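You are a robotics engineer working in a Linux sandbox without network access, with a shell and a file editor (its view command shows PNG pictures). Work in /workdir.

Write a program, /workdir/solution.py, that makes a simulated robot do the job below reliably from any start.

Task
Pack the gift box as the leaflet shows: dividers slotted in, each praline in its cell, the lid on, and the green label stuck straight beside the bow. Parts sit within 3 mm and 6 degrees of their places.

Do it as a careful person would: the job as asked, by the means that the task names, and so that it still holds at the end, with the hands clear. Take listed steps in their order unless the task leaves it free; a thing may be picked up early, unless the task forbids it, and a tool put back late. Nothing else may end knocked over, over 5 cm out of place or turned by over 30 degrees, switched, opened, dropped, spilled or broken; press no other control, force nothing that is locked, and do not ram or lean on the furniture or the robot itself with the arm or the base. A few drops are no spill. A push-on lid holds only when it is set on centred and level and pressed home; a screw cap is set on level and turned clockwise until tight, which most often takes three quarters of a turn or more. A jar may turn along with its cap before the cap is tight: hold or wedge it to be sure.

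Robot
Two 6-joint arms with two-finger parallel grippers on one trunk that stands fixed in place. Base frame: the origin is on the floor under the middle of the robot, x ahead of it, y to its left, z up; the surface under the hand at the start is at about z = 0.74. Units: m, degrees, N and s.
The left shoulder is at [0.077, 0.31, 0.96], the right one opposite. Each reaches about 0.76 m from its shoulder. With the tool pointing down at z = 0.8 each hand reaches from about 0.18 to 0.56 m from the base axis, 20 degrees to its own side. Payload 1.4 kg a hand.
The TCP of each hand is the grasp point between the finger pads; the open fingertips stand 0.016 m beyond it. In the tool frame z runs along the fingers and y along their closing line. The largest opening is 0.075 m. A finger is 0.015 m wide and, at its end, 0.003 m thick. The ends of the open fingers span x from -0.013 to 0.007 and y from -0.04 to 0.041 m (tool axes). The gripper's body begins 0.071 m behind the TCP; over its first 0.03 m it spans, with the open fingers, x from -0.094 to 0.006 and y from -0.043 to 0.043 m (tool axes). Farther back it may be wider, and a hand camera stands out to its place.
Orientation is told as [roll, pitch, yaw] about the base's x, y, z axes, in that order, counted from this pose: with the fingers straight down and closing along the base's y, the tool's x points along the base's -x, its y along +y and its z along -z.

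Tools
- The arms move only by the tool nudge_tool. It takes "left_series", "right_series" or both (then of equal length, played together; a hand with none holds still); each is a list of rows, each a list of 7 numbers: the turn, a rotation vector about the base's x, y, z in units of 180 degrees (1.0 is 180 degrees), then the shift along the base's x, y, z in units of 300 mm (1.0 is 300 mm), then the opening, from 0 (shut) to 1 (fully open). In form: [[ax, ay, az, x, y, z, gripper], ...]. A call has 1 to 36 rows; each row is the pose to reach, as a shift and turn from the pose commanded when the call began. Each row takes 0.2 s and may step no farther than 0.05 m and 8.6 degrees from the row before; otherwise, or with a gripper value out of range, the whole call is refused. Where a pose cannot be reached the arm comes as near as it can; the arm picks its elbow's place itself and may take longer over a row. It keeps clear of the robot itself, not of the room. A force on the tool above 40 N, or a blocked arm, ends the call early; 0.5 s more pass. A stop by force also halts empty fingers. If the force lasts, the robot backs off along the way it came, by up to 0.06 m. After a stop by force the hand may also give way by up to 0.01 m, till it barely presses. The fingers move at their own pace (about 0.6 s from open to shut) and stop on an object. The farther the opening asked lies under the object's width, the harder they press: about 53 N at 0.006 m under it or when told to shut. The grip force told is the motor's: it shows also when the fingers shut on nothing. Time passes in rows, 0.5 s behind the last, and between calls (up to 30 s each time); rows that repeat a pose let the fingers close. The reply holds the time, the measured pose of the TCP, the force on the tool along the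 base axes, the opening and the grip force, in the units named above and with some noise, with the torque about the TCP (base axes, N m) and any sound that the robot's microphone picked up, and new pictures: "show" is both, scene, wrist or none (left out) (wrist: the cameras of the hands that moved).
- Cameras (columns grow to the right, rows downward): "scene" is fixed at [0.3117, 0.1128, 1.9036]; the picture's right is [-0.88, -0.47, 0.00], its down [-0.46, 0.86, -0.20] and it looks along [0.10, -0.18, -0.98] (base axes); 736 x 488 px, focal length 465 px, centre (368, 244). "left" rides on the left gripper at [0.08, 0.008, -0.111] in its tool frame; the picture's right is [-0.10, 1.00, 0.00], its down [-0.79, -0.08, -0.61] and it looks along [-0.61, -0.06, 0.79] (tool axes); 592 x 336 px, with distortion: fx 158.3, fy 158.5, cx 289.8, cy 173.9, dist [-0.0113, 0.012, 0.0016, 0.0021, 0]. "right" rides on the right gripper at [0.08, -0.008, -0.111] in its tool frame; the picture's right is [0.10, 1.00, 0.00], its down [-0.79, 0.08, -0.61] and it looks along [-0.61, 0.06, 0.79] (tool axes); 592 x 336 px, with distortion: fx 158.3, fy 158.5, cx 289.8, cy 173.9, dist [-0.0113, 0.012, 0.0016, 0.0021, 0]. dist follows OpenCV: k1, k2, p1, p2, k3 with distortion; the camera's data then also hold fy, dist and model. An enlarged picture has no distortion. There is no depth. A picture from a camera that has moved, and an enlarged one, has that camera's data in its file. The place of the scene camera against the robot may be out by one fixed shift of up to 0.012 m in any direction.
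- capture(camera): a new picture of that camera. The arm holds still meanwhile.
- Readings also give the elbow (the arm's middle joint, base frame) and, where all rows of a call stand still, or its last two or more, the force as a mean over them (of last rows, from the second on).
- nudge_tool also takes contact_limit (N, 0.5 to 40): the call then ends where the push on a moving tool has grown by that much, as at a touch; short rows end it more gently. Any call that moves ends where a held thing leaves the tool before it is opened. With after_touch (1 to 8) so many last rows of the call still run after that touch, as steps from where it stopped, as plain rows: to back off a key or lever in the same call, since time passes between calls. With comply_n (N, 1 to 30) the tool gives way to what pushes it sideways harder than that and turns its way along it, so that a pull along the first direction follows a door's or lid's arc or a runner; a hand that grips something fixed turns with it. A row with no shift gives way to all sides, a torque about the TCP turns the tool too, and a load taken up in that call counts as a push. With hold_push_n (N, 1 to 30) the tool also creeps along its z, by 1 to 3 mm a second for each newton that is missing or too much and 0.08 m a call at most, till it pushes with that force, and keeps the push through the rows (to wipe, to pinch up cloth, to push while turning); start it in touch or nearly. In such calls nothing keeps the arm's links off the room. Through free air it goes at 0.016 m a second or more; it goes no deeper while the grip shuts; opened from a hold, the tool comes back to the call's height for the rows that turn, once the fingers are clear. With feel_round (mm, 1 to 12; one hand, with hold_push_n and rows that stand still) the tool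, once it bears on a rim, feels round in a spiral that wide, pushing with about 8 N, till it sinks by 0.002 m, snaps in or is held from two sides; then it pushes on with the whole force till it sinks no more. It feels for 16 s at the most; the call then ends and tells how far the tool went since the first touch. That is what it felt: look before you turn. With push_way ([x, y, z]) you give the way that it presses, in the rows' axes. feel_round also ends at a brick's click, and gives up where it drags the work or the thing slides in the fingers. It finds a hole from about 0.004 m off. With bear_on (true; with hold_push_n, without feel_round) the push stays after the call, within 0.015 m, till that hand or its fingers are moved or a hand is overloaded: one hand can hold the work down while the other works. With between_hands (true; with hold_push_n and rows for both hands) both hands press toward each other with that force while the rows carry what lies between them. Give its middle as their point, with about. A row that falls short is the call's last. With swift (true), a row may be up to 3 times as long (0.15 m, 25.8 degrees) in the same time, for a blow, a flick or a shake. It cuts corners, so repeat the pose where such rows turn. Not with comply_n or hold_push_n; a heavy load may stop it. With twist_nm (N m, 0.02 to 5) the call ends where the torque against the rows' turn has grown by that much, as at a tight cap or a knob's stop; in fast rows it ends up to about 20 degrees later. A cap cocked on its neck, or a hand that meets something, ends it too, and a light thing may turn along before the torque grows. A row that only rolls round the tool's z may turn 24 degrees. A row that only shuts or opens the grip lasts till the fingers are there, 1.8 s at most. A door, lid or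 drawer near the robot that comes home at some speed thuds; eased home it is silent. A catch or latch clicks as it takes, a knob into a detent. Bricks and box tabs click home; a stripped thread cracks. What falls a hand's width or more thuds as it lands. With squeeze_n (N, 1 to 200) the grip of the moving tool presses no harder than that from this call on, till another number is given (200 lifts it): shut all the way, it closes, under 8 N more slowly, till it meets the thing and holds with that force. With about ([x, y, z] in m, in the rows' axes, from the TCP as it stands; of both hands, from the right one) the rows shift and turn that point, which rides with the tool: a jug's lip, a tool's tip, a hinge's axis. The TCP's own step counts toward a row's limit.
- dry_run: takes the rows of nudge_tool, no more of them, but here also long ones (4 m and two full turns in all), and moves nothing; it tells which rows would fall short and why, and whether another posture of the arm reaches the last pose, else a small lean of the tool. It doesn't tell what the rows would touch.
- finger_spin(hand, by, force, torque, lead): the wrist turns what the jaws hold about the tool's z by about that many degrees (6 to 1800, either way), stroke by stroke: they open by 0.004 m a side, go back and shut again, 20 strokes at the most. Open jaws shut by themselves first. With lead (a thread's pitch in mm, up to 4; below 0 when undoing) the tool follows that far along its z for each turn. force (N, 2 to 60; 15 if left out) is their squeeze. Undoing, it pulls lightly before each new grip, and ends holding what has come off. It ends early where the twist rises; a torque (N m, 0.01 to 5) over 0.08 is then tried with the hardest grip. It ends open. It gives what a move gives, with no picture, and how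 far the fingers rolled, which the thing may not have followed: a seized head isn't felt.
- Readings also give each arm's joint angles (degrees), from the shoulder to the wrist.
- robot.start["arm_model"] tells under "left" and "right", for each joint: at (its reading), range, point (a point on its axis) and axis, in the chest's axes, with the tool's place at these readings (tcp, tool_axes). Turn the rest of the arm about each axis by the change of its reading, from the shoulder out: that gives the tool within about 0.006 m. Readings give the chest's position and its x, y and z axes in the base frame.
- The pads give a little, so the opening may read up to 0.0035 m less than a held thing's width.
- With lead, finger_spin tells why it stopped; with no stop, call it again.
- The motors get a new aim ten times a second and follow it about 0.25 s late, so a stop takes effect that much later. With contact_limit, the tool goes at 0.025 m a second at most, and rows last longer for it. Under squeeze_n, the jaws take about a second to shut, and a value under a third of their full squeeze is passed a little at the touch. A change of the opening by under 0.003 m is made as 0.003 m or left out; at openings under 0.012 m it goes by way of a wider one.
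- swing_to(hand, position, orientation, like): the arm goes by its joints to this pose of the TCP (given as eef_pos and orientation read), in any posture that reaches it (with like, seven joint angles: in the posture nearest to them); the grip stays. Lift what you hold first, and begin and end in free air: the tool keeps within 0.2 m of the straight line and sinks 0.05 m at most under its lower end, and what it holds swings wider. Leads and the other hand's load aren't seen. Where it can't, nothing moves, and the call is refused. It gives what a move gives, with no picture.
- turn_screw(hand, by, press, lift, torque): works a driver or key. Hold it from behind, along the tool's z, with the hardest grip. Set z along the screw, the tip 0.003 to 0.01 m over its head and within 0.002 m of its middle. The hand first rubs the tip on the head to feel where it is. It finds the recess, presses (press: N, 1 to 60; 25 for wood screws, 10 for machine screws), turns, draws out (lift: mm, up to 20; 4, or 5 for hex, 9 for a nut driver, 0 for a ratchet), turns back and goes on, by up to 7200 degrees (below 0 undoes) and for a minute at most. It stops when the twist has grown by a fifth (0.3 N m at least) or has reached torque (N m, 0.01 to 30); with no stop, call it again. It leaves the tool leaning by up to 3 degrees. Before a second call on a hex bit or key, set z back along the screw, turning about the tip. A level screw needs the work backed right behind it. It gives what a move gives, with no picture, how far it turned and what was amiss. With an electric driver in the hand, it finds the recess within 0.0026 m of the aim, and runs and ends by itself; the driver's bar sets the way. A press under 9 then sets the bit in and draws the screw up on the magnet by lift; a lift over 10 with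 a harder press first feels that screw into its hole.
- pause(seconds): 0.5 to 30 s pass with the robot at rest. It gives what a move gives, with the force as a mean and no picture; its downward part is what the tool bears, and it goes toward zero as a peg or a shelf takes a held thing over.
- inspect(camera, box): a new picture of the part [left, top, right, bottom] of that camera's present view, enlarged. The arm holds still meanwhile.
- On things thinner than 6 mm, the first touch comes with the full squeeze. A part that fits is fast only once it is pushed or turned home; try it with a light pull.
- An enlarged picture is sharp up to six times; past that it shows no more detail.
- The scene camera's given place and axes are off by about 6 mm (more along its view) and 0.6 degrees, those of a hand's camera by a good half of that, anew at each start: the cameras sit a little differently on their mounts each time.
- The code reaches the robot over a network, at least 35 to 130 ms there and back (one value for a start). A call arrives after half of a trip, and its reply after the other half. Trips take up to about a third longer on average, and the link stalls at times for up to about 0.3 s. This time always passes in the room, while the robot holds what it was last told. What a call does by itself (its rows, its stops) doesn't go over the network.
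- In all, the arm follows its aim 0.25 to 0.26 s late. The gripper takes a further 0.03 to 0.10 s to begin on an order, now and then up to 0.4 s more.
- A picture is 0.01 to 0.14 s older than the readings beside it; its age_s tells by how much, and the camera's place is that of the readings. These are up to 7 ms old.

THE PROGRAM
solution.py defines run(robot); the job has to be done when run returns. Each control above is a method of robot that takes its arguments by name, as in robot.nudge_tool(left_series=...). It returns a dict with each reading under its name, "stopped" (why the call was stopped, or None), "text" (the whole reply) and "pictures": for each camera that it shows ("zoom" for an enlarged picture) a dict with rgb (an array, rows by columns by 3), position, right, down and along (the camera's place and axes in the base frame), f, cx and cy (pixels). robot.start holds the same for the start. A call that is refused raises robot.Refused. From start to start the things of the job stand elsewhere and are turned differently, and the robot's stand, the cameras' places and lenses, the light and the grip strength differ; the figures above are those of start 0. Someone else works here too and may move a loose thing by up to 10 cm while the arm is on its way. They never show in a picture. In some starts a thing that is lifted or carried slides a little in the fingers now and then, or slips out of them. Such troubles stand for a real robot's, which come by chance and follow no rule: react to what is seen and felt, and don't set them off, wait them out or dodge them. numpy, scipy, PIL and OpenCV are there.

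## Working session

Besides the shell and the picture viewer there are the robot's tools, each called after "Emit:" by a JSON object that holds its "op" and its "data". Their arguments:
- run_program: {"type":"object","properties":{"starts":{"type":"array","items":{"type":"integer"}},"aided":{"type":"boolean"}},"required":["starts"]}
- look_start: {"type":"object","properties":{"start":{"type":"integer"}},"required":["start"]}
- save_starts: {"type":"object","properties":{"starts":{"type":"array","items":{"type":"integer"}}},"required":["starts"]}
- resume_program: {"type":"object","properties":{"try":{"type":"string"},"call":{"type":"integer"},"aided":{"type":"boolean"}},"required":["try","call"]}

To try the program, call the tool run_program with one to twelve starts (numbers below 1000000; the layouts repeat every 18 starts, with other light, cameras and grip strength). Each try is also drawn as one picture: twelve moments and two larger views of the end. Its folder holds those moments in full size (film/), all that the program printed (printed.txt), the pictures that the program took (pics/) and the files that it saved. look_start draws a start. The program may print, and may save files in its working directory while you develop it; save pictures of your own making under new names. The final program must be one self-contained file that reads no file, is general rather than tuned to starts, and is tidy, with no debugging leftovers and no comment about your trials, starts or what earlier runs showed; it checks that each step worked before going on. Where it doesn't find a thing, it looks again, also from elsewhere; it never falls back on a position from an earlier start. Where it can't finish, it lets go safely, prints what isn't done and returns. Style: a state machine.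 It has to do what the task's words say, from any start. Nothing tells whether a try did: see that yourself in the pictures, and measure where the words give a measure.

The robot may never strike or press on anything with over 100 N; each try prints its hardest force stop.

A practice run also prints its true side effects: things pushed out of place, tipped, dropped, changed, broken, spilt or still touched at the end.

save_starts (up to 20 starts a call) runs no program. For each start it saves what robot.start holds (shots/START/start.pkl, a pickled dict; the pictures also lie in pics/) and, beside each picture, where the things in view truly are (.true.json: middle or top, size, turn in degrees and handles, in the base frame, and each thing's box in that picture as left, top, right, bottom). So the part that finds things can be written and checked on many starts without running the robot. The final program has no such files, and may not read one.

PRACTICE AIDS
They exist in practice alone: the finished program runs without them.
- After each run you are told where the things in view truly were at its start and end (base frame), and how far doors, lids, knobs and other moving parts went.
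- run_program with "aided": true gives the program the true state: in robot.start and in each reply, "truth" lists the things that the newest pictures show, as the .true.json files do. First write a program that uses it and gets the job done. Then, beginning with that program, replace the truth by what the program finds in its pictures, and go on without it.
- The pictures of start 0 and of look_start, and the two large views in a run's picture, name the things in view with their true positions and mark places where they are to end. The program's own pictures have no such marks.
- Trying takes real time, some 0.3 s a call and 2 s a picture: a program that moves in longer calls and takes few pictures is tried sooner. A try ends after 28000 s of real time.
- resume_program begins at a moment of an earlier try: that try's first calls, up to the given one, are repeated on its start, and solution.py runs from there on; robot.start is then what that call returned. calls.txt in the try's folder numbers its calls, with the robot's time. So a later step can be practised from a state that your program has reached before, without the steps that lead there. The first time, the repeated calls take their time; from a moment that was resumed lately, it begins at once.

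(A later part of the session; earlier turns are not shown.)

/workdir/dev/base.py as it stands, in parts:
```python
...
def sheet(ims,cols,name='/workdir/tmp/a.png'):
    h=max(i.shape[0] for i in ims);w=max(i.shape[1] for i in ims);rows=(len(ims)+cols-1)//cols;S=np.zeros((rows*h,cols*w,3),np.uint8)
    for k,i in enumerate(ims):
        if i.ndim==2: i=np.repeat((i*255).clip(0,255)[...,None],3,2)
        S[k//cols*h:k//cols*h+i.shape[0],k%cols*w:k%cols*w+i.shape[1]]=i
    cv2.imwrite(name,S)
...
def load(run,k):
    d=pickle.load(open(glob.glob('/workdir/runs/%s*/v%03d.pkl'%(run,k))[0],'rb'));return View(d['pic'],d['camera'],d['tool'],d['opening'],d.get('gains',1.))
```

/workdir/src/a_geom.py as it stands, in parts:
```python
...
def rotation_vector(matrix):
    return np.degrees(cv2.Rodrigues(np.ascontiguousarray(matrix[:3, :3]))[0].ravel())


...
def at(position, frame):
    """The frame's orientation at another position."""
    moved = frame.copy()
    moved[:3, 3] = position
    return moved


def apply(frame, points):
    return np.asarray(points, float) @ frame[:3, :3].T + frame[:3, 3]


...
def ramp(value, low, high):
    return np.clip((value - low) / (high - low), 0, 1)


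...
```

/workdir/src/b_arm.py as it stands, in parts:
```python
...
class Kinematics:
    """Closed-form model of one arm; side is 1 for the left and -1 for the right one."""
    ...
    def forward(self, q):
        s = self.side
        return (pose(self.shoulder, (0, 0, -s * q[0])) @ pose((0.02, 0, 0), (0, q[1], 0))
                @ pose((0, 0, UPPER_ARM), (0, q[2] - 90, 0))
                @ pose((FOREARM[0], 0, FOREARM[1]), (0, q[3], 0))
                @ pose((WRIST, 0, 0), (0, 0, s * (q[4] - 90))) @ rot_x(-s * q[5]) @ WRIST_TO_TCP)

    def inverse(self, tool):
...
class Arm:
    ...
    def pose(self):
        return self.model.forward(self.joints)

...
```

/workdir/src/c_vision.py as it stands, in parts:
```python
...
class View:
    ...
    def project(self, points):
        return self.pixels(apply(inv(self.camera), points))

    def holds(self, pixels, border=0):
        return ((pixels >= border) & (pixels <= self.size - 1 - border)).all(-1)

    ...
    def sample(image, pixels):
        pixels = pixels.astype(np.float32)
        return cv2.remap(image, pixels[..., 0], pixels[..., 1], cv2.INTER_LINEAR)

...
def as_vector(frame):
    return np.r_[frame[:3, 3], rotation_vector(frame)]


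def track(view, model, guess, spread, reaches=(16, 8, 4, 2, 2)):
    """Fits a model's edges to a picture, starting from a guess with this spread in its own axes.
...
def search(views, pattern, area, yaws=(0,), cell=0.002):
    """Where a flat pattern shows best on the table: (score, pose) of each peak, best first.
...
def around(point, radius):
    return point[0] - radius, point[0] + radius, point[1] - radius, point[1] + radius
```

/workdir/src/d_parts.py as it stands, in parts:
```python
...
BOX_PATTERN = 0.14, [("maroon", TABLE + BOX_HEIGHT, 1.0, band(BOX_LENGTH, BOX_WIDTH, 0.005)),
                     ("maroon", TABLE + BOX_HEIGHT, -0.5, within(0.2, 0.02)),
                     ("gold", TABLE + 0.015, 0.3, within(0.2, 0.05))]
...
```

View /workdir/tmp/a.png

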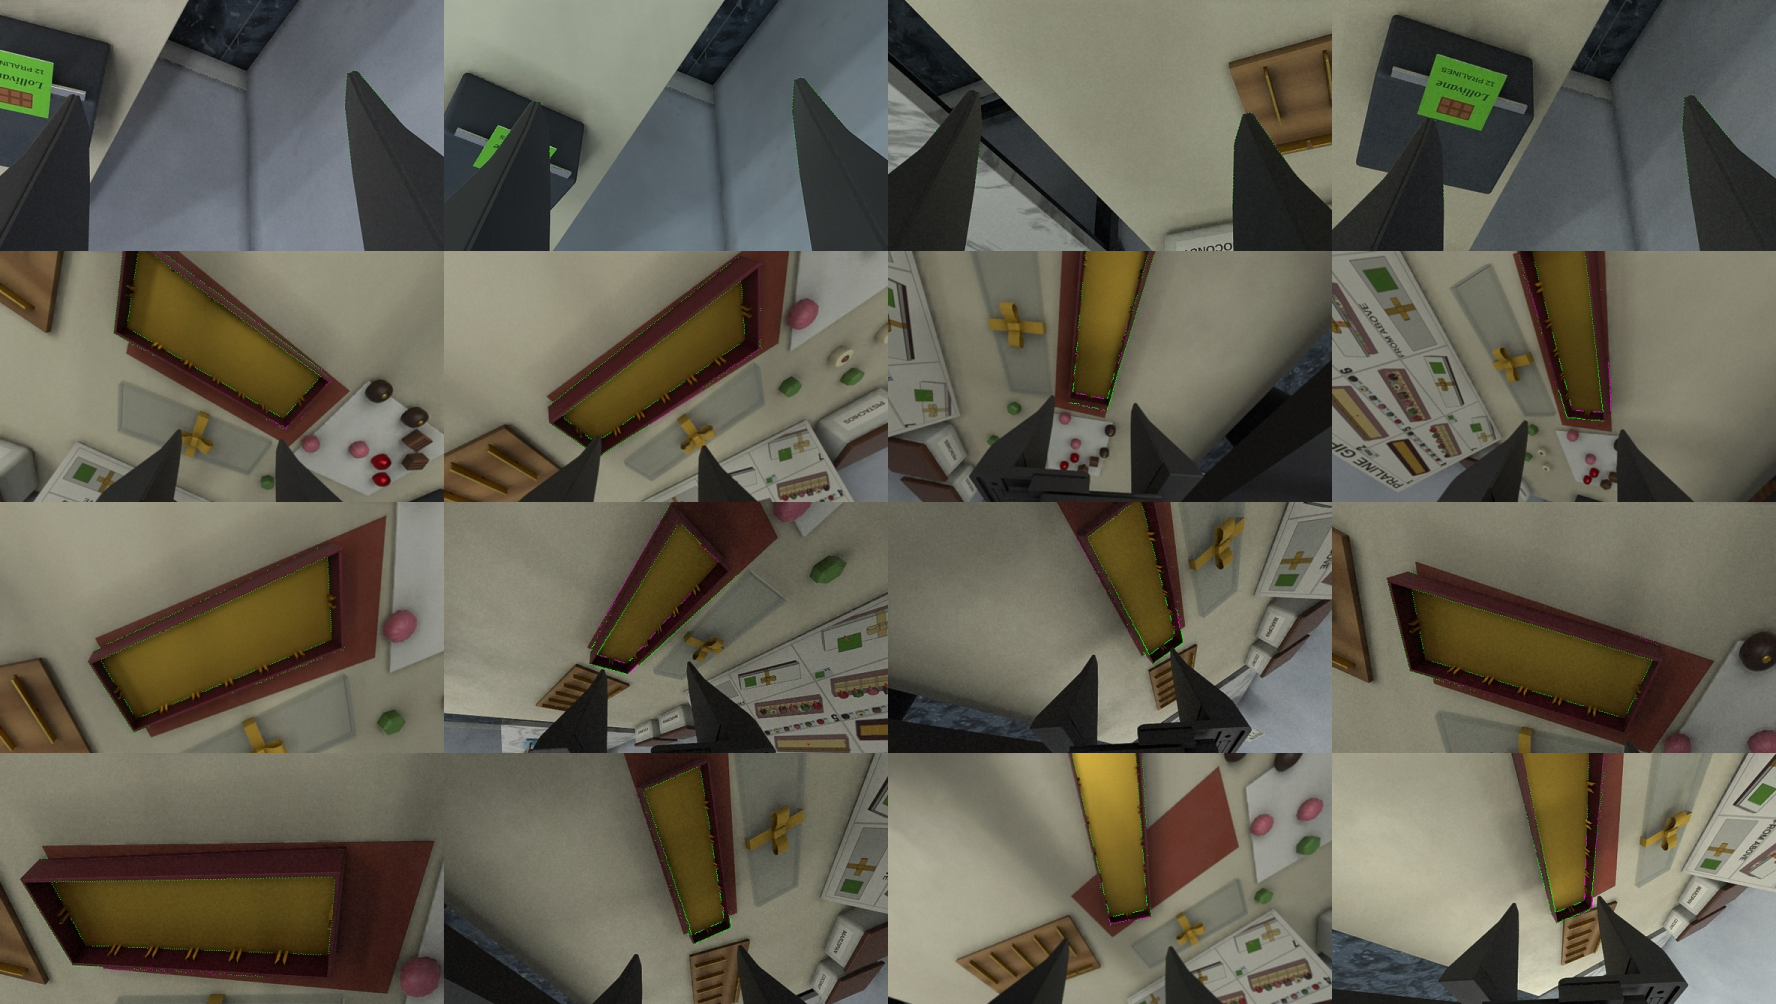

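```bash
cd /workdir && cat > dev/col.py <<'E'
exec(open('/workdir/dev/base.py').read())
import re
runs=sorted(glob.glob('/workdir/runs/011*'))
ims=[];S={}
def add(n,v,P):
    px=v.project(np.array(P))[None];ok=(v.holds(px,3)&(v.sample(v.clear,px)>.99))[0]
    if ok.sum()>2: S.setdefault(n,[]).append([np.median(v.sample(m,px)[0][ok]) for m in (v.u,v.v,v.light)]+[np.median(v.sample(v.light,px)[0][ok])/np.percentile(v.light,85)])
for r in runs:
    s=int(r.split('start')[1]);T=json.load(open(glob.glob(f'/workdir/shots/{s%18}/pics/*scene*.true.json')[0]))['things']
    b=T[0]
    for k in list(range(3,9))+list(range(12,17)):
        v=load(r.split('/')[-1],k);g=search([v],BOX_PATTERN,around(b['centre'],.06),np.arange(0,180,4),.003)[0][1];f=track(v,box_edges,g,[.015]*3+[4]*3,(24,12,6,3,2));B=f.pose
        e=apply(inv(B),v.camera[:3,3]);sg=np.sign(e[1]);xs=np.linspace(-.1,.1,30)
        if abs(e[1])>.1:
            add('outer',v,apply(B,[(x,sg*.041,.015) for x in xs]));add('inner',v,apply(B,[(x,-sg*.038,.022) for x in xs]))
        if v.focal>280: add('rim',v,apply(B,[(x,sg*.0395,.03) for x in xs]))
        add('floor',v,apply(B,[(x,-sg*.02,.004) for x in xs]))
        if s in (20,27): add('mat',v,[(x,y,.741) for x,y in ([(.44,-.2),(.44,-.15),(.44,-.18),(.44,-.17)] if s==20 else [(.49,.0),(.47,.0),(.5,.0),(.48,.005)])])
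    for k in (17,18,19,20,9,10):
        v=load(r.split('/')[-1],k)
        for t in T[7:]:
            n=t['name'].split()[0];c=np.array(t['centre']);px=v.project(c)
            if v.holds(px,20) and n!='white' and k>10:
                # snap to the strongest colour difference nearby
                P=c+np.array([(x,y,0) for x in np.arange(-.016,.017,.002) for y in np.arange(-.016,.017,.002)]);d=cv2.blur(np.hypot(v.u-.02,v.v+.15)+np.maximum(0,np.log(110/v.light)),(11,11));c=P[v.sample(d,v.project(P)[None])[0].argmax()]
                add(n,v,c+np.array([(x,y,0) for x in (-.005,0,.005) for y in (-.005,0,.005)]))
for n,a in S.items(): print(n,len(a),*[np.percentile(np.array(a)[:,j],[2,20,50,80,98]) for j in range(4)])
E
python3 dev/col.py
python3 - <<'E'
exec(open('/workdir/dev/base.py').read())
ims=[]
for s in (20,26,30,25,35,27):
    vs=[load(f'011_start{s}',k) for k in (17,18,19,20)]
    x,y=np.meshgrid(np.arange(.84,.25,-.001),np.arange(.5,-.1,-.001),indexing='ij');a=0;n=0
    for v in vs:
        px=v.project(np.stack([x,y,x*0+.753],-1));c=v.holds(px)*v.sample(v.clear,px);a=a+v.sample(v.rgb,px)*c[...,None];n=n+c
    ims.append((a/np.maximum(n,1)[...,None]*1.2)[...,::-1].clip(0,255).astype(np.uint8))
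sheet(ims,3)
E
```

```text
outer 31 [0.36 0.47 0.57 0.64 0.74] [-0.1  -0.08 -0.03 -0.    0.04] [27.1  36.37 41.88 53.06 63.94] [0.2  0.27 0.32 0.33 0.39]
inner 31 [0.72 0.85 0.9  0.98 1.  ] [-0.2  -0.09  0.01  0.05  0.08] [15.23 20.16 24.01 31.94 35.83] [0.12 0.14 0.18 0.2  0.22]
rim 27 [0.53 0.6  0.63 0.68 0.74] [-0.13 -0.01  0.05  0.08  0.11] [41.33 46.94 54.66 58.87 72.85] [0.34 0.36 0.39 0.43 0.46]
floor 66 [0.19 0.2  0.21 0.22 0.26] [-1.07 -1.04 -1.01 -0.98 -0.96] [50.98 58.81 67.87 77.67 98.26] [0.41 0.44 0.48 0.53 0.77]
mat 20 [0.03 0.03 0.24 0.49 0.61] [-1.12 -1.05 -0.16 -0.13 -0.04] [ 34.26  48.72  64.47 114.6  134.98] [0.28 0.3  0.43 0.65 0.79]
dark 27 [0.15 0.18 0.2  0.22 0.24] [-0.21 -0.17 -0.15 -0.12 -0.08] [27.03 29.6  33.2  37.05 45.17] [0.2  0.22 0.24 0.27 0.33]
square 27 [0.28 0.31 0.33 0.34 0.75] [-0.38 -0.31 -0.28 -0.26 -0.05] [36.84 46.6  49.51 54.16 70.19] [0.28 0.32 0.36 0.39 0.45]
pink 41 [-0.18  0.49  0.51  0.52  0.6 ] [-0.41  0.06  0.08  0.09  0.1 ] [47.82 66.14 80.11 91.9  99.89] [0.37 0.49 0.58 0.65 0.72]
green 18 [-0.31 -0.3  -0.3  -0.29 -0.21] [-0.64 -0.61 -0.58 -0.56 -0.46] [45.31 54.17 63.6  66.45 72.05] [0.36 0.38 0.45 0.5  0.55]
```

View /workdir/tmp/a.png

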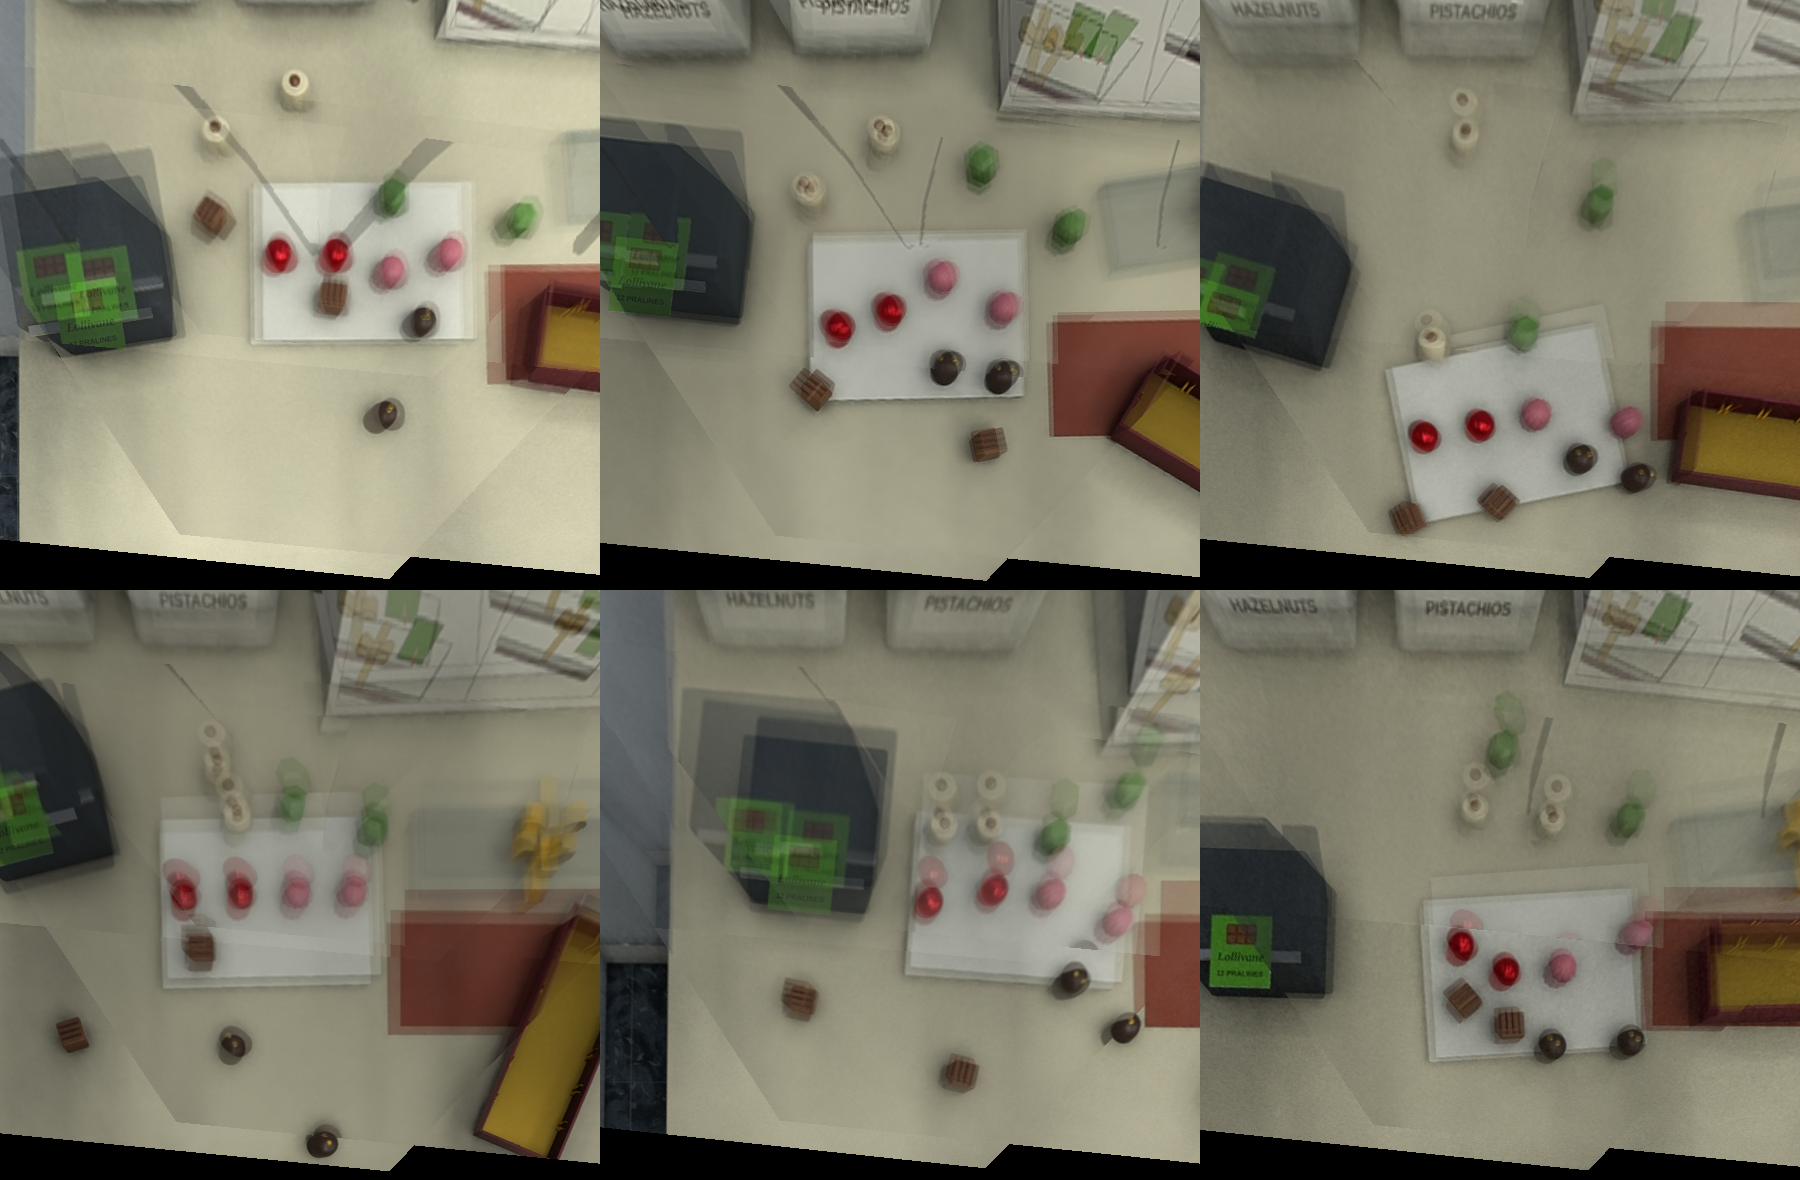

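```bash
cd /workdir && cat > dev/g1.py <<'E'
exec(open('/workdir/dev/base.py').read())
K=Kinematics(1)
for s in (35,27,30):
    T=json.load(open(glob.glob(f'/workdir/shots/{s%18}/pics/*scene*.true.json')[0]))['things']
    for k in (17,18,19,20):
        v=load(f'011_start{s}',k);o=[]
        d=cv2.blur(ramp(-v.u,.15,.25)*ramp(-v.v,.4,.5)+ramp(v.u,.35,.45)*ramp(v.v,-.05,.0)*ramp(-v.u,-.7,-.6)*ramp(v.light,50,60),(9,9))
        for t in T[13:]:
            c=np.array(t['centre']);P=c+np.array([(x,y,0) for x in np.arange(-.04,.041,.002) for y in np.arange(-.02,.021,.002)]);w=v.sample(d,v.project(P)[None])[0];w=w*(w>.8*w.max())
            o.append(np.round(((P*w[:,None]).sum(0)/(w.sum()+1e-9)-c)[:2]*1e3))
        print(s,k,np.round(K.inverse(v.tool)),round(v.focal),v.centre,*o)
E
python3 dev/g1.py; tail -22 runs/011_start35/calls.txt | cut -c1-150; cat runs/011_start35/pics/018_zoom.json
```

```text
35 17 [37. 18. 77. 71. 99. 35.] 296 [296.9 324.4] [-1.  9.] [-18.  11.] [-16.  10.]
35 18 [ 29.  52.  22.  81. 102.  27.] 296 [296.9 324.4] [13. -1.] [11. -3.] [ 4. -0.]
35 19 [ 5. 30. 64. 61. 93.  5.] 296 [296.9 324.4] [ 2. 10.] [-527.   27.] [-19.  10.]
35 20 [-4.  1. 97. 66. 89. -4.] 296 [296.9 324.4] [ 2. 12.] [-24.  14.] [-24.  14.]
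27 17 [36. 19. 77. 72. 99. 35.] 294 [292.3 322.7] [-14.   4.] [-14.   5.] [-17.  -4.]
27 18 [ 29.  54.  20.  82. 102.  27.] 294 [292.3 322.7] [15. -4.] [ 5. -4.] [13. -3.]
27 19 [ 5. 31. 60. 62. 92.  5.] 294 [292.3 322.7] [-477. -133.] [-17.   8.] [-23.   2.]
27 20 [-3.  1. 97. 67. 89. -4.] 294 [292.3 322.7] [-18.   7.] [-20.   8.] [-27.   6.]
30 17 [36. 19. 77. 72. 99. 35.] 291 [294.2 319.1] [-16.  -0.] [-17.   2.] [-15.  -1.]
30 18 [ 29.  55.  20.  83. 102.  27.] 291 [294.2 319.1] [-441. -164.] [-435.  -73.] [ 4. -2.]
30 19 [ 5. 30. 62. 63. 92.  5.] 291 [294.2 319.1] [-441. -164.] [-435.  -73.] [-14.  -1.]
30 20 [-4.  1. 98. 66. 89. -4.] 291 [294.2 319.1] [-18.   2.] [-18.   1.] [-18.   0.]
24 56.2 s nudge_tool
25 59.0 s nudge_tool
26 59.0 s inspect
27 62.3 s nudge_tool
28 62.4 s inspect
29 68.9 s nudge_tool
30 69.0 s inspect
31 77.9 s nudge_tool
32 78.0 s inspect
33 82.4 s nudge_tool
34 82.5 s inspect
35 90.1 s nudge_tool
36 90.2 s inspect
37 98.5 s nudge_tool
38 98.6 s inspect
39 100.6 s nudge_tool
40 100.7 s inspect
41 102.9 s nudge_tool
42 102.9 s inspect
43 105.1 s nudge_tool
44 105.2 s inspect
45 107.6 s nudge_toolcat: runs/011_start35/pics/018_zoom.json: No such file or directory
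```

```bash
cd /workdir && cat > dev/c3.py <<'E'
exec(open('/workdir/dev/base.py').read())
np.set_printoptions(precision=1,suppress=True,linewidth=200,formatter={'float':'{:6.1f}'.format})
for s in (7,15):
    D=pickle.load(open(f'/workdir/tmp/D{s}.pkl','rb'));K={h:Kinematics(1 if h=='left' else -1) for h in D}
    for h in D:
        print(s,h,'q | dpos base | drot base | dq | sd')
        for q,S,C,B,n in sorted(D[h],key=lambda d:d[0][2]):
            T=B@inv(S);Tr=K[h].forward(q);sd=np.sqrt(np.diag(C))
            if n>200: print(np.round(q).astype(int),(T-Tr)[:3,3]*1e3,rotation_vector(T@inv(Tr)),K[h].inverse(T)-q,'%.1f %.2f'%(sd[:3].max()*1e3,sd[3:].max()))
E
python3 dev/c3.py
```

```text
7 left q | dpos base | drot base | dq | sd
[ 48  58  38  81 100 -48] [   8.0    3.7   -1.8] [   3.2    2.2   -2.4] [  -0.7   13.0  -24.7   14.9    0.5   -3.1] 0.6 0.48
[ 60  54  54  69 104  79] [   5.4   13.0   -3.2] [   2.6    2.3   -2.2] [  -1.5    1.9   -2.8    3.4   -0.7   -3.8] 0.3 0.14
[ 52  49  61  64 101 -38] [   8.2    6.5   -2.6] [   3.3    2.2   -1.9] [  -1.0    4.3   -6.9    5.9    0.1   -3.0] 0.3 0.30
[ 53  43  67  64  98 -31] [   8.4    5.1   -0.9] [   3.4    2.0   -2.1] [  -0.9    4.3   -6.8    6.0    0.3   -3.1] 0.4 0.28
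[44 46 71 60 87  6] [   4.1    7.2   -2.0] [   3.1    1.7   -2.2] [  -0.4    3.6   -5.5    5.4    1.0   -2.7] 0.3 0.20
[ 50  41  76  59 101 -22] [   5.3    8.4    1.2] [   4.1    1.9   -2.3] [  -0.6    3.1   -4.8    5.5    1.1   -2.9] 0.6 0.29
[ 50  45  77  56 100 -61] [   0.7    8.0    1.7] [   3.9    1.5   -2.1] [  -0.2    1.8   -2.9    4.6    1.3   -2.3] 1.3 0.47
[ 37  37  93  37  76 -74] [  -2.8   11.0   -0.3] [   2.6    0.9   -1.2] [  -0.4    0.1   -0.6    3.2    1.2   -1.9] 1.7 0.58
[44 31 98 45 86 -3] [   3.4   10.9    2.5] [   3.7    1.1   -1.7] [  -0.5    1.8   -3.1    4.8    1.7   -2.4] 1.2 0.41
[ 36  30 102  33  84 -70] [   5.0    9.9    2.6] [   3.8    2.3   -3.4] [  -1.1    2.3   -4.9    7.1    0.7   -4.8] 1.8 1.06
[ 43  19 117  18  92 -79] [  10.8    3.2   -0.7] [   4.5    2.7   -3.9] [  -1.5    3.4   -6.4    7.7   -0.8   -5.6] 0.6 0.43
7 right q | dpos base | drot base | dq | sd
[34 35 90 46 76 82] [   1.6   -0.9    0.5] [  -0.2   -2.0   -2.6] [   0.4   -2.1    3.1   -3.2    1.8    2.8] 0.3 0.23
[ 24  22 102  53  84 -40] [   1.0    0.1    3.1] [  -1.2   -1.5   -1.7] [   0.6   -0.8    0.3   -0.6    1.8    2.2] 0.4 0.49
[ 39  28 103  46  95  65] [   2.1    1.8    0.1] [  -0.7   -2.7   -2.4] [   1.0   -1.0    1.3   -1.6    2.4    3.2] 0.2 0.26
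[ 21  21 109  44  76 -82] [  -5.2    0.0    4.9] [  -1.5   -1.5   -3.1] [   1.4   -2.2    2.0   -1.6    2.5    4.3] 0.5 0.27
[ 16  19 113  37  77 -60] [   0.3   -2.3    4.7] [  -1.0   -1.1   -2.3] [   0.3   -1.3    0.7   -0.7    1.8    2.3] 0.5 0.33
[ 33  22 113  29  95 -79] [  -2.8    0.8    5.0] [  -0.0   -1.1   -2.4] [   0.9   -0.9    0.4   -0.1    1.5    3.0] 0.4 0.20
[ 35  19 115  33 101 -56] [  -4.5    1.5    6.0] [   0.4   -1.8   -2.4] [   1.1   -1.6    1.1   -0.6    1.5    3.3] 0.5 0.28
[ 34  17 116  43  96   9] [   0.8    1.2    4.1] [  -0.3   -1.8   -1.9] [   0.6   -1.1    0.4   -0.3    1.5    2.4] 0.3 0.14
[ 40  17 117  38  87  -5] [  -1.4    1.8    3.7] [  -0.2   -1.3   -2.1] [   0.8   -1.1    0.5   -0.3    1.4    2.8] 0.2 0.13
[ 23  13 124  34  80 -59] [  -2.0   -1.2    3.6] [  -0.7   -1.0   -2.3] [   0.6   -1.4    0.9   -0.6    1.5    2.7] 0.4 0.34
[ 30   7 133  23  90 -55] [   0.2   -1.8    5.2] [   0.4   -0.8   -1.7] [  -0.1   -1.3    0.3    0.2    0.6    1.5] 0.5 0.39
[ 45   3 137  25 107 -16] [  -1.9   -0.9    6.6] [   1.2   -1.4   -2.1] [   0.3   -2.3    0.7    0.4    0.9    2.3] 0.6 0.30
[ 39  10 139  -3  90  90] [   0.1    1.0    5.0] [   0.1   -0.9   -2.7] [   1.3   -1.4    0.5    0.2    2.6    3.0] 0.2 0.28
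[ 15  -1 145   9  76 -95] [  -4.0   -3.8    5.5] [  -0.2   -0.6   -2.7] [   0.5   -2.4    1.1    0.2    1.8    2.7] 0.4 0.25
15 left q | dpos base | drot base | dq | sd
[56 58 51 70 83  2] [  -0.6   -0.3   -2.7] [   1.5   -2.0    1.4] [   0.8   -0.1    0.6   -0.7    2.6    2.2] 0.4 0.23
[ 63  53  52  75 103 -78] [  -0.0   -1.6    1.7] [   0.2   -2.8    1.7] [   0.9    0.2    0.0   -0.7    2.6    2.7] 0.4 0.38
[ 55  53  56  70  87 -17] [   0.6   -0.1   -2.7] [   0.9   -2.1    2.2] [   0.6   -0.3    1.2   -1.4    2.4    2.7] 0.6 0.37
[ 58  42  70  66 103 -44] [  -3.4   -2.2    0.7] [   0.5   -3.7    2.3] [   1.6   -0.3    1.2   -1.3    3.6    3.8] 0.8 0.49
[ 51  46  72  59  82 -86] [   0.6    2.8    2.6] [   2.0   -2.7    2.0] [   1.0   -0.5    0.7   -0.6    3.5    2.9] 0.6 0.37
[61 41 72 60 99 -5] [   1.1   -0.5   -0.3] [   0.4   -1.9    2.1] [   0.5    0.1    0.1   -0.3    2.2    2.4] 0.4 0.23
[ 65  43  78  52 105 -66] [   0.0    1.9   -1.4] [   0.1   -2.6    2.4] [   0.7    0.1    1.0   -1.3    2.7    2.8] 0.3 0.27
[ 53  37  81  61  85 -13] [  -0.5   -0.5   -1.6] [   1.4   -1.9    1.6] [   0.9    0.0    0.3   -0.5    2.4    2.4] 0.6 0.30
[ 52  36  85  44  88 -92] [  -1.8    1.5   12.2] [   3.2   -4.5    1.8] [   2.3   -0.8   -0.5    1.2    6.3    2.4] 0.5 0.28
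[ 58  38  88  48  96 -20] [  -1.4    0.5   -2.0] [   0.4   -2.3    1.6] [   0.9   -0.5    1.5   -1.7    2.4    2.3] 1.5 0.64
[43 38 91 46 75 49] [  -1.1   -0.5   -3.4] [   1.9   -1.3    1.5] [   0.9   -0.3    0.7   -0.6    2.5    2.3] 0.4 0.18
[ 63  28 110  35 105 -56] [   0.9    3.7    1.0] [  -0.1   -1.7    2.5] [   0.2   -0.2    0.6   -0.5    1.8    2.6] 0.5 0.45
[ 49  25 113  19  89 -86] [  -0.9    5.2    5.1] [   1.3   -2.0    2.5] [   1.0   -1.0    0.7    0.0    3.5    2.3] 0.6 0.31
15 right q | dpos base | drot base | dq | sd
[ 37  26 106  46  92 -55] [   1.7   -5.2   -0.3] [  -1.3    1.2    0.3] [  -0.6    1.2   -1.5    2.1    0.3   -0.9] 0.5 0.44
[ 11  20 113  48  77 -89] [   1.4   -3.8   -0.5] [  -0.7    0.9   -0.0] [  -0.4    1.0   -1.3    1.4    0.5   -0.4] 0.9 0.30
[ 25  10 117  54  80  36] [   2.1   -4.2    2.0] [  -0.7    1.8    1.4] [  -0.8    2.0   -2.5    2.9   -0.0   -2.2] 0.4 0.32
[ 22   5 123  50  84 -43] [   3.1   -4.5    2.2] [  -1.1    1.8    1.3] [  -0.8    2.0   -2.5    2.8    0.3   -2.1] 0.7 0.27
[ 32   8 126  41  93 -12] [   1.7   -3.9    1.1] [  -1.5    2.0    1.0] [  -0.6    1.9   -2.2    2.7    0.1   -1.6] 0.2 0.21
[ 18   5 128  42  78 -85] [  -0.3   -1.0   -0.6] [  -1.0    1.0    0.5] [   0.2    1.0   -1.1    1.3    0.6   -0.4] 1.0 0.49
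[ 11   4 131  34  76 -65] [   2.7   -4.2    0.7] [  -0.8    1.8    0.9] [  -0.8    2.0   -2.6    2.9    0.1   -1.7] 1.3 0.27
[ 35   4 134  28 100 -57] [   2.5   -4.5   -0.6] [  -1.3    1.9    0.8] [  -1.2    1.4   -1.7    2.2   -0.5   -1.9] 0.9 0.41
[ 33   4 135  25  95 -79] [   1.0   -3.4   -1.8] [  -1.4    1.3    0.5] [  -0.5    1.2   -1.2    1.7    0.2   -1.1] 0.5 0.35
[ 21  -3 142  34  80 -62] [   0.5   -5.4    1.0] [  -0.9    2.0    0.6] [  -1.2    1.7   -2.0    2.8   -0.0   -1.8] 1.4 0.36
[ 28 -12 150  24  88 -57] [   2.1   -8.1   -0.3] [  -1.5    1.9   -0.5] [  -1.9    1.9   -1.8    2.3    0.1   -1.5] 0.3 0.14
[   6  -19  157   19   72 -104] [   1.6   -2.5   -2.8] [  -0.4    1.9    0.6] [  -0.9    2.6   -1.8    1.6   -0.3   -1.5] 1.6 0.36
[  6 -30 162  25  78 -70] [  -1.2   -0.6   -0.2] [  -1.1    1.9   -0.1] [   0.9    2.0   -1.5    1.4    1.2    0.6] 0.4 0.15
```

```bash
cd /workdir && cat > dev/c4.py <<'E'
exec(open('/workdir/dev/base.py').read())
for s in (7,15):
    D=pickle.load(open(f'/workdir/tmp/D{s}.pkl','rb'));K={h:Kinematics(1 if h=='left' else -1) for h in D}
    for h in D:
        data=[(*d,inv(np.linalg.cholesky(d[2]*4+np.diag([.0005]*3+[.15]*3)**2))) for d in D[h] if d[4]>200];pm=np.mean([K[h].forward(d[0])[:3,3] for d in data],0)
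        for name,sg in dict(off=[2,0,0,0,0,0],const=[0,.005,3,0,0,0],both=[1,.005,3,0,0,0],toolrot=[0,.005,3,2,0,0],lin=[0,.005,3,0,.02,0],linrot=[0,.005,3,0,.02,5]).items():
            S0=np.r_[[sg[0]]*6,.0004,.0004,.4,[sg[1]]*3,[sg[2]]*3,[max(sg[3],.3)]*3,[sg[4]]*9,[sg[5]]*9];act=S0>0
            def full(y): x=np.zeros(len(S0));x[act]=y*S0[act];return x
            def true(x,q):
                T=K[h].forward(q+x[:6]);d=T[:3,3]-pm;return at(T[:3,3]+x[9:12]+x[18:27].reshape(3,3)@d,pose(turn=x[12:15]+x[27:36].reshape(3,3)@d)@T@pose(turn=x[15:18]))
            def errs(y):
                x=full(y);return [as_vector(inv(true(x,q)@S)@B@pose([x[6],x[7],0],[0,0,x[8]])) for q,S,C,B,n,W in data]
            res=lambda y: np.concatenate([y]+[d[5]@e for d,e in zip(data,errs(y))])
            r=least_squares(res,np.zeros(act.sum()),loss='soft_l1',f_scale=2,max_nfev=30);x=full(r.x)
            print(s,h,name,'cost %.0f'%r.cost,'med',np.median(np.abs(errs(r.x)),0)*([1e3]*3+[1]*3),*[x[a:a+n]*k for a,n,k,on in ((0,6,1,sg[0]),(9,3,1e3,sg[1]),(12,3,1,sg[2]),(15,3,1,sg[3])) if on])
E
python3 dev/c4.py
```

```text
7 left off cost 108 med [1.54 1.42 1.81 0.97 0.52 0.26] [-0.4   0.7  -0.03  2.28  0.2  -2.84]
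7 left const cost 97 med [2.92 1.53 1.7  0.69 0.4  0.22] [ 3.9   6.99 -2.79] [ 3.1   2.09 -1.49]
7 left both cost 52 med [0.96 0.88 1.26 0.69 0.2  0.18] [ 0.1   0.61  1.59  0.19  0.22 -2.63] [10.22 -0.89  7.66] [0.97 0.75 0.61]
7 left toolrot cost 96 med [2.96 1.59 1.69 0.72 0.37 0.23] [ 3.93  7.   -2.92] [ 3.11  2.14 -1.15] [-0.29 -0.34  0.53]
7 left lin cost 55 med [1.56 1.33 1.61 0.4  0.32 0.21] [ 4.44  7.13 -2.82] [ 2.77  1.91 -1.16]
7 left linrot cost 50 med [1.51 1.5  1.19 0.31 0.29 0.26] [ 4.88  6.99 -2.33] [ 3.03  2.   -1.35]
7 right off cost 83 med [1.3  0.89 1.26 0.47 0.26 0.2 ] [ 0.76 -0.9   0.8  -1.11  1.73  2.5 ]
7 right const cost 148 med [1.42 1.46 1.9  0.5  0.27 0.2 ] [ 0.2  -0.28  2.22] [-0.76 -2.06  1.01]
7 right both cost 60 med [0.88 0.5  0.89 0.33 0.3  0.19] [ 0.46  0.24  0.42 -2.13  1.63  2.3 ] [-5.64 -1.43  4.79] [-0.33  0.34 -0.15]
7 right toolrot cost 130 med [1.25 1.4  1.95 0.47 0.3  0.2 ] [ 0.16 -0.24  2.23] [-0.87 -2.25  1.67] [-0.53 -0.21  3.52]
7 right lin cost 134 med [1.12 0.98 1.38 0.33 0.32 0.27] [-0.14  0.07  2.43] [-0.95 -1.65  0.04]
7 right linrot cost 121 med [0.98 1.14 1.32 0.33 0.15 0.23] [-0.84 -0.01  3.15] [-1.19 -1.55 -0.03]
15 left off cost 83 med [1.08 1.31 0.61 0.26 0.23 0.33] [ 0.7  -0.59  1.38 -1.42  2.33  2.3 ]
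15 left const cost 147 med [1.63 1.24 1.34 0.42 0.29 0.34] [ 0.78  0.65 -0.84] [ 0.73 -2.   -1.53]
15 left both cost 81 med [0.83 1.06 0.53 0.4  0.31 0.34] [ 0.7   0.11  1.52 -1.17  2.37  2.15] [ 1.61 -2.96  5.67] [-0.88 -0.31  0.4 ]
15 left toolrot cost 126 med [1.79 1.37 1.04 0.5  0.24 0.33] [ 0.66  0.62 -0.8 ] [ 0.74 -2.14 -2.41] [-0.11  0.68 -4.16]
15 left lin cost 117 med [1.35 1.23 1.12 0.41 0.44 0.33] [0.12 0.64 0.35] [ 0.81 -1.82 -0.72]
15 left linrot cost 104 med [1.47 0.99 0.99 0.18 0.29 0.25] [0.1  0.87 0.52] [ 0.78 -1.62 -0.  ]
15 right off cost 100 med [0.97 0.62 0.54 0.27 0.17 0.31] [-0.35  1.17 -1.3   2.01  0.35 -0.6 ]
15 right const cost 105 med [1.37 0.51 0.96 0.22 0.29 0.31] [ 2.15 -4.25 -0.25] [-1.13  1.79  0.91]
15 right both cost 76 med [1.02 0.46 0.59 0.35 0.19 0.28] [-0.04 -0.29  0.81  0.49 -0.35  0.91] [ 8.45 -1.14  1.73] [-0.93  0.44  1.06]
15 right toolrot cost 104 med [1.45 0.5  0.91 0.25 0.29 0.32] [ 2.2  -4.38 -0.27] [-1.13  1.91  0.58] [ 0.06 -0.17 -0.61]
15 right lin cost 83 med [0.85 0.38 0.62 0.23 0.28 0.31] [ 1.69 -3.19 -0.1 ] [-1.19  1.83  0.34]
15 right linrot cost 68 med [0.84 0.28 0.67 0.2  0.2  0.24] [ 1.37 -2.89 -0.08] [-1.16  1.66  0.23]
```

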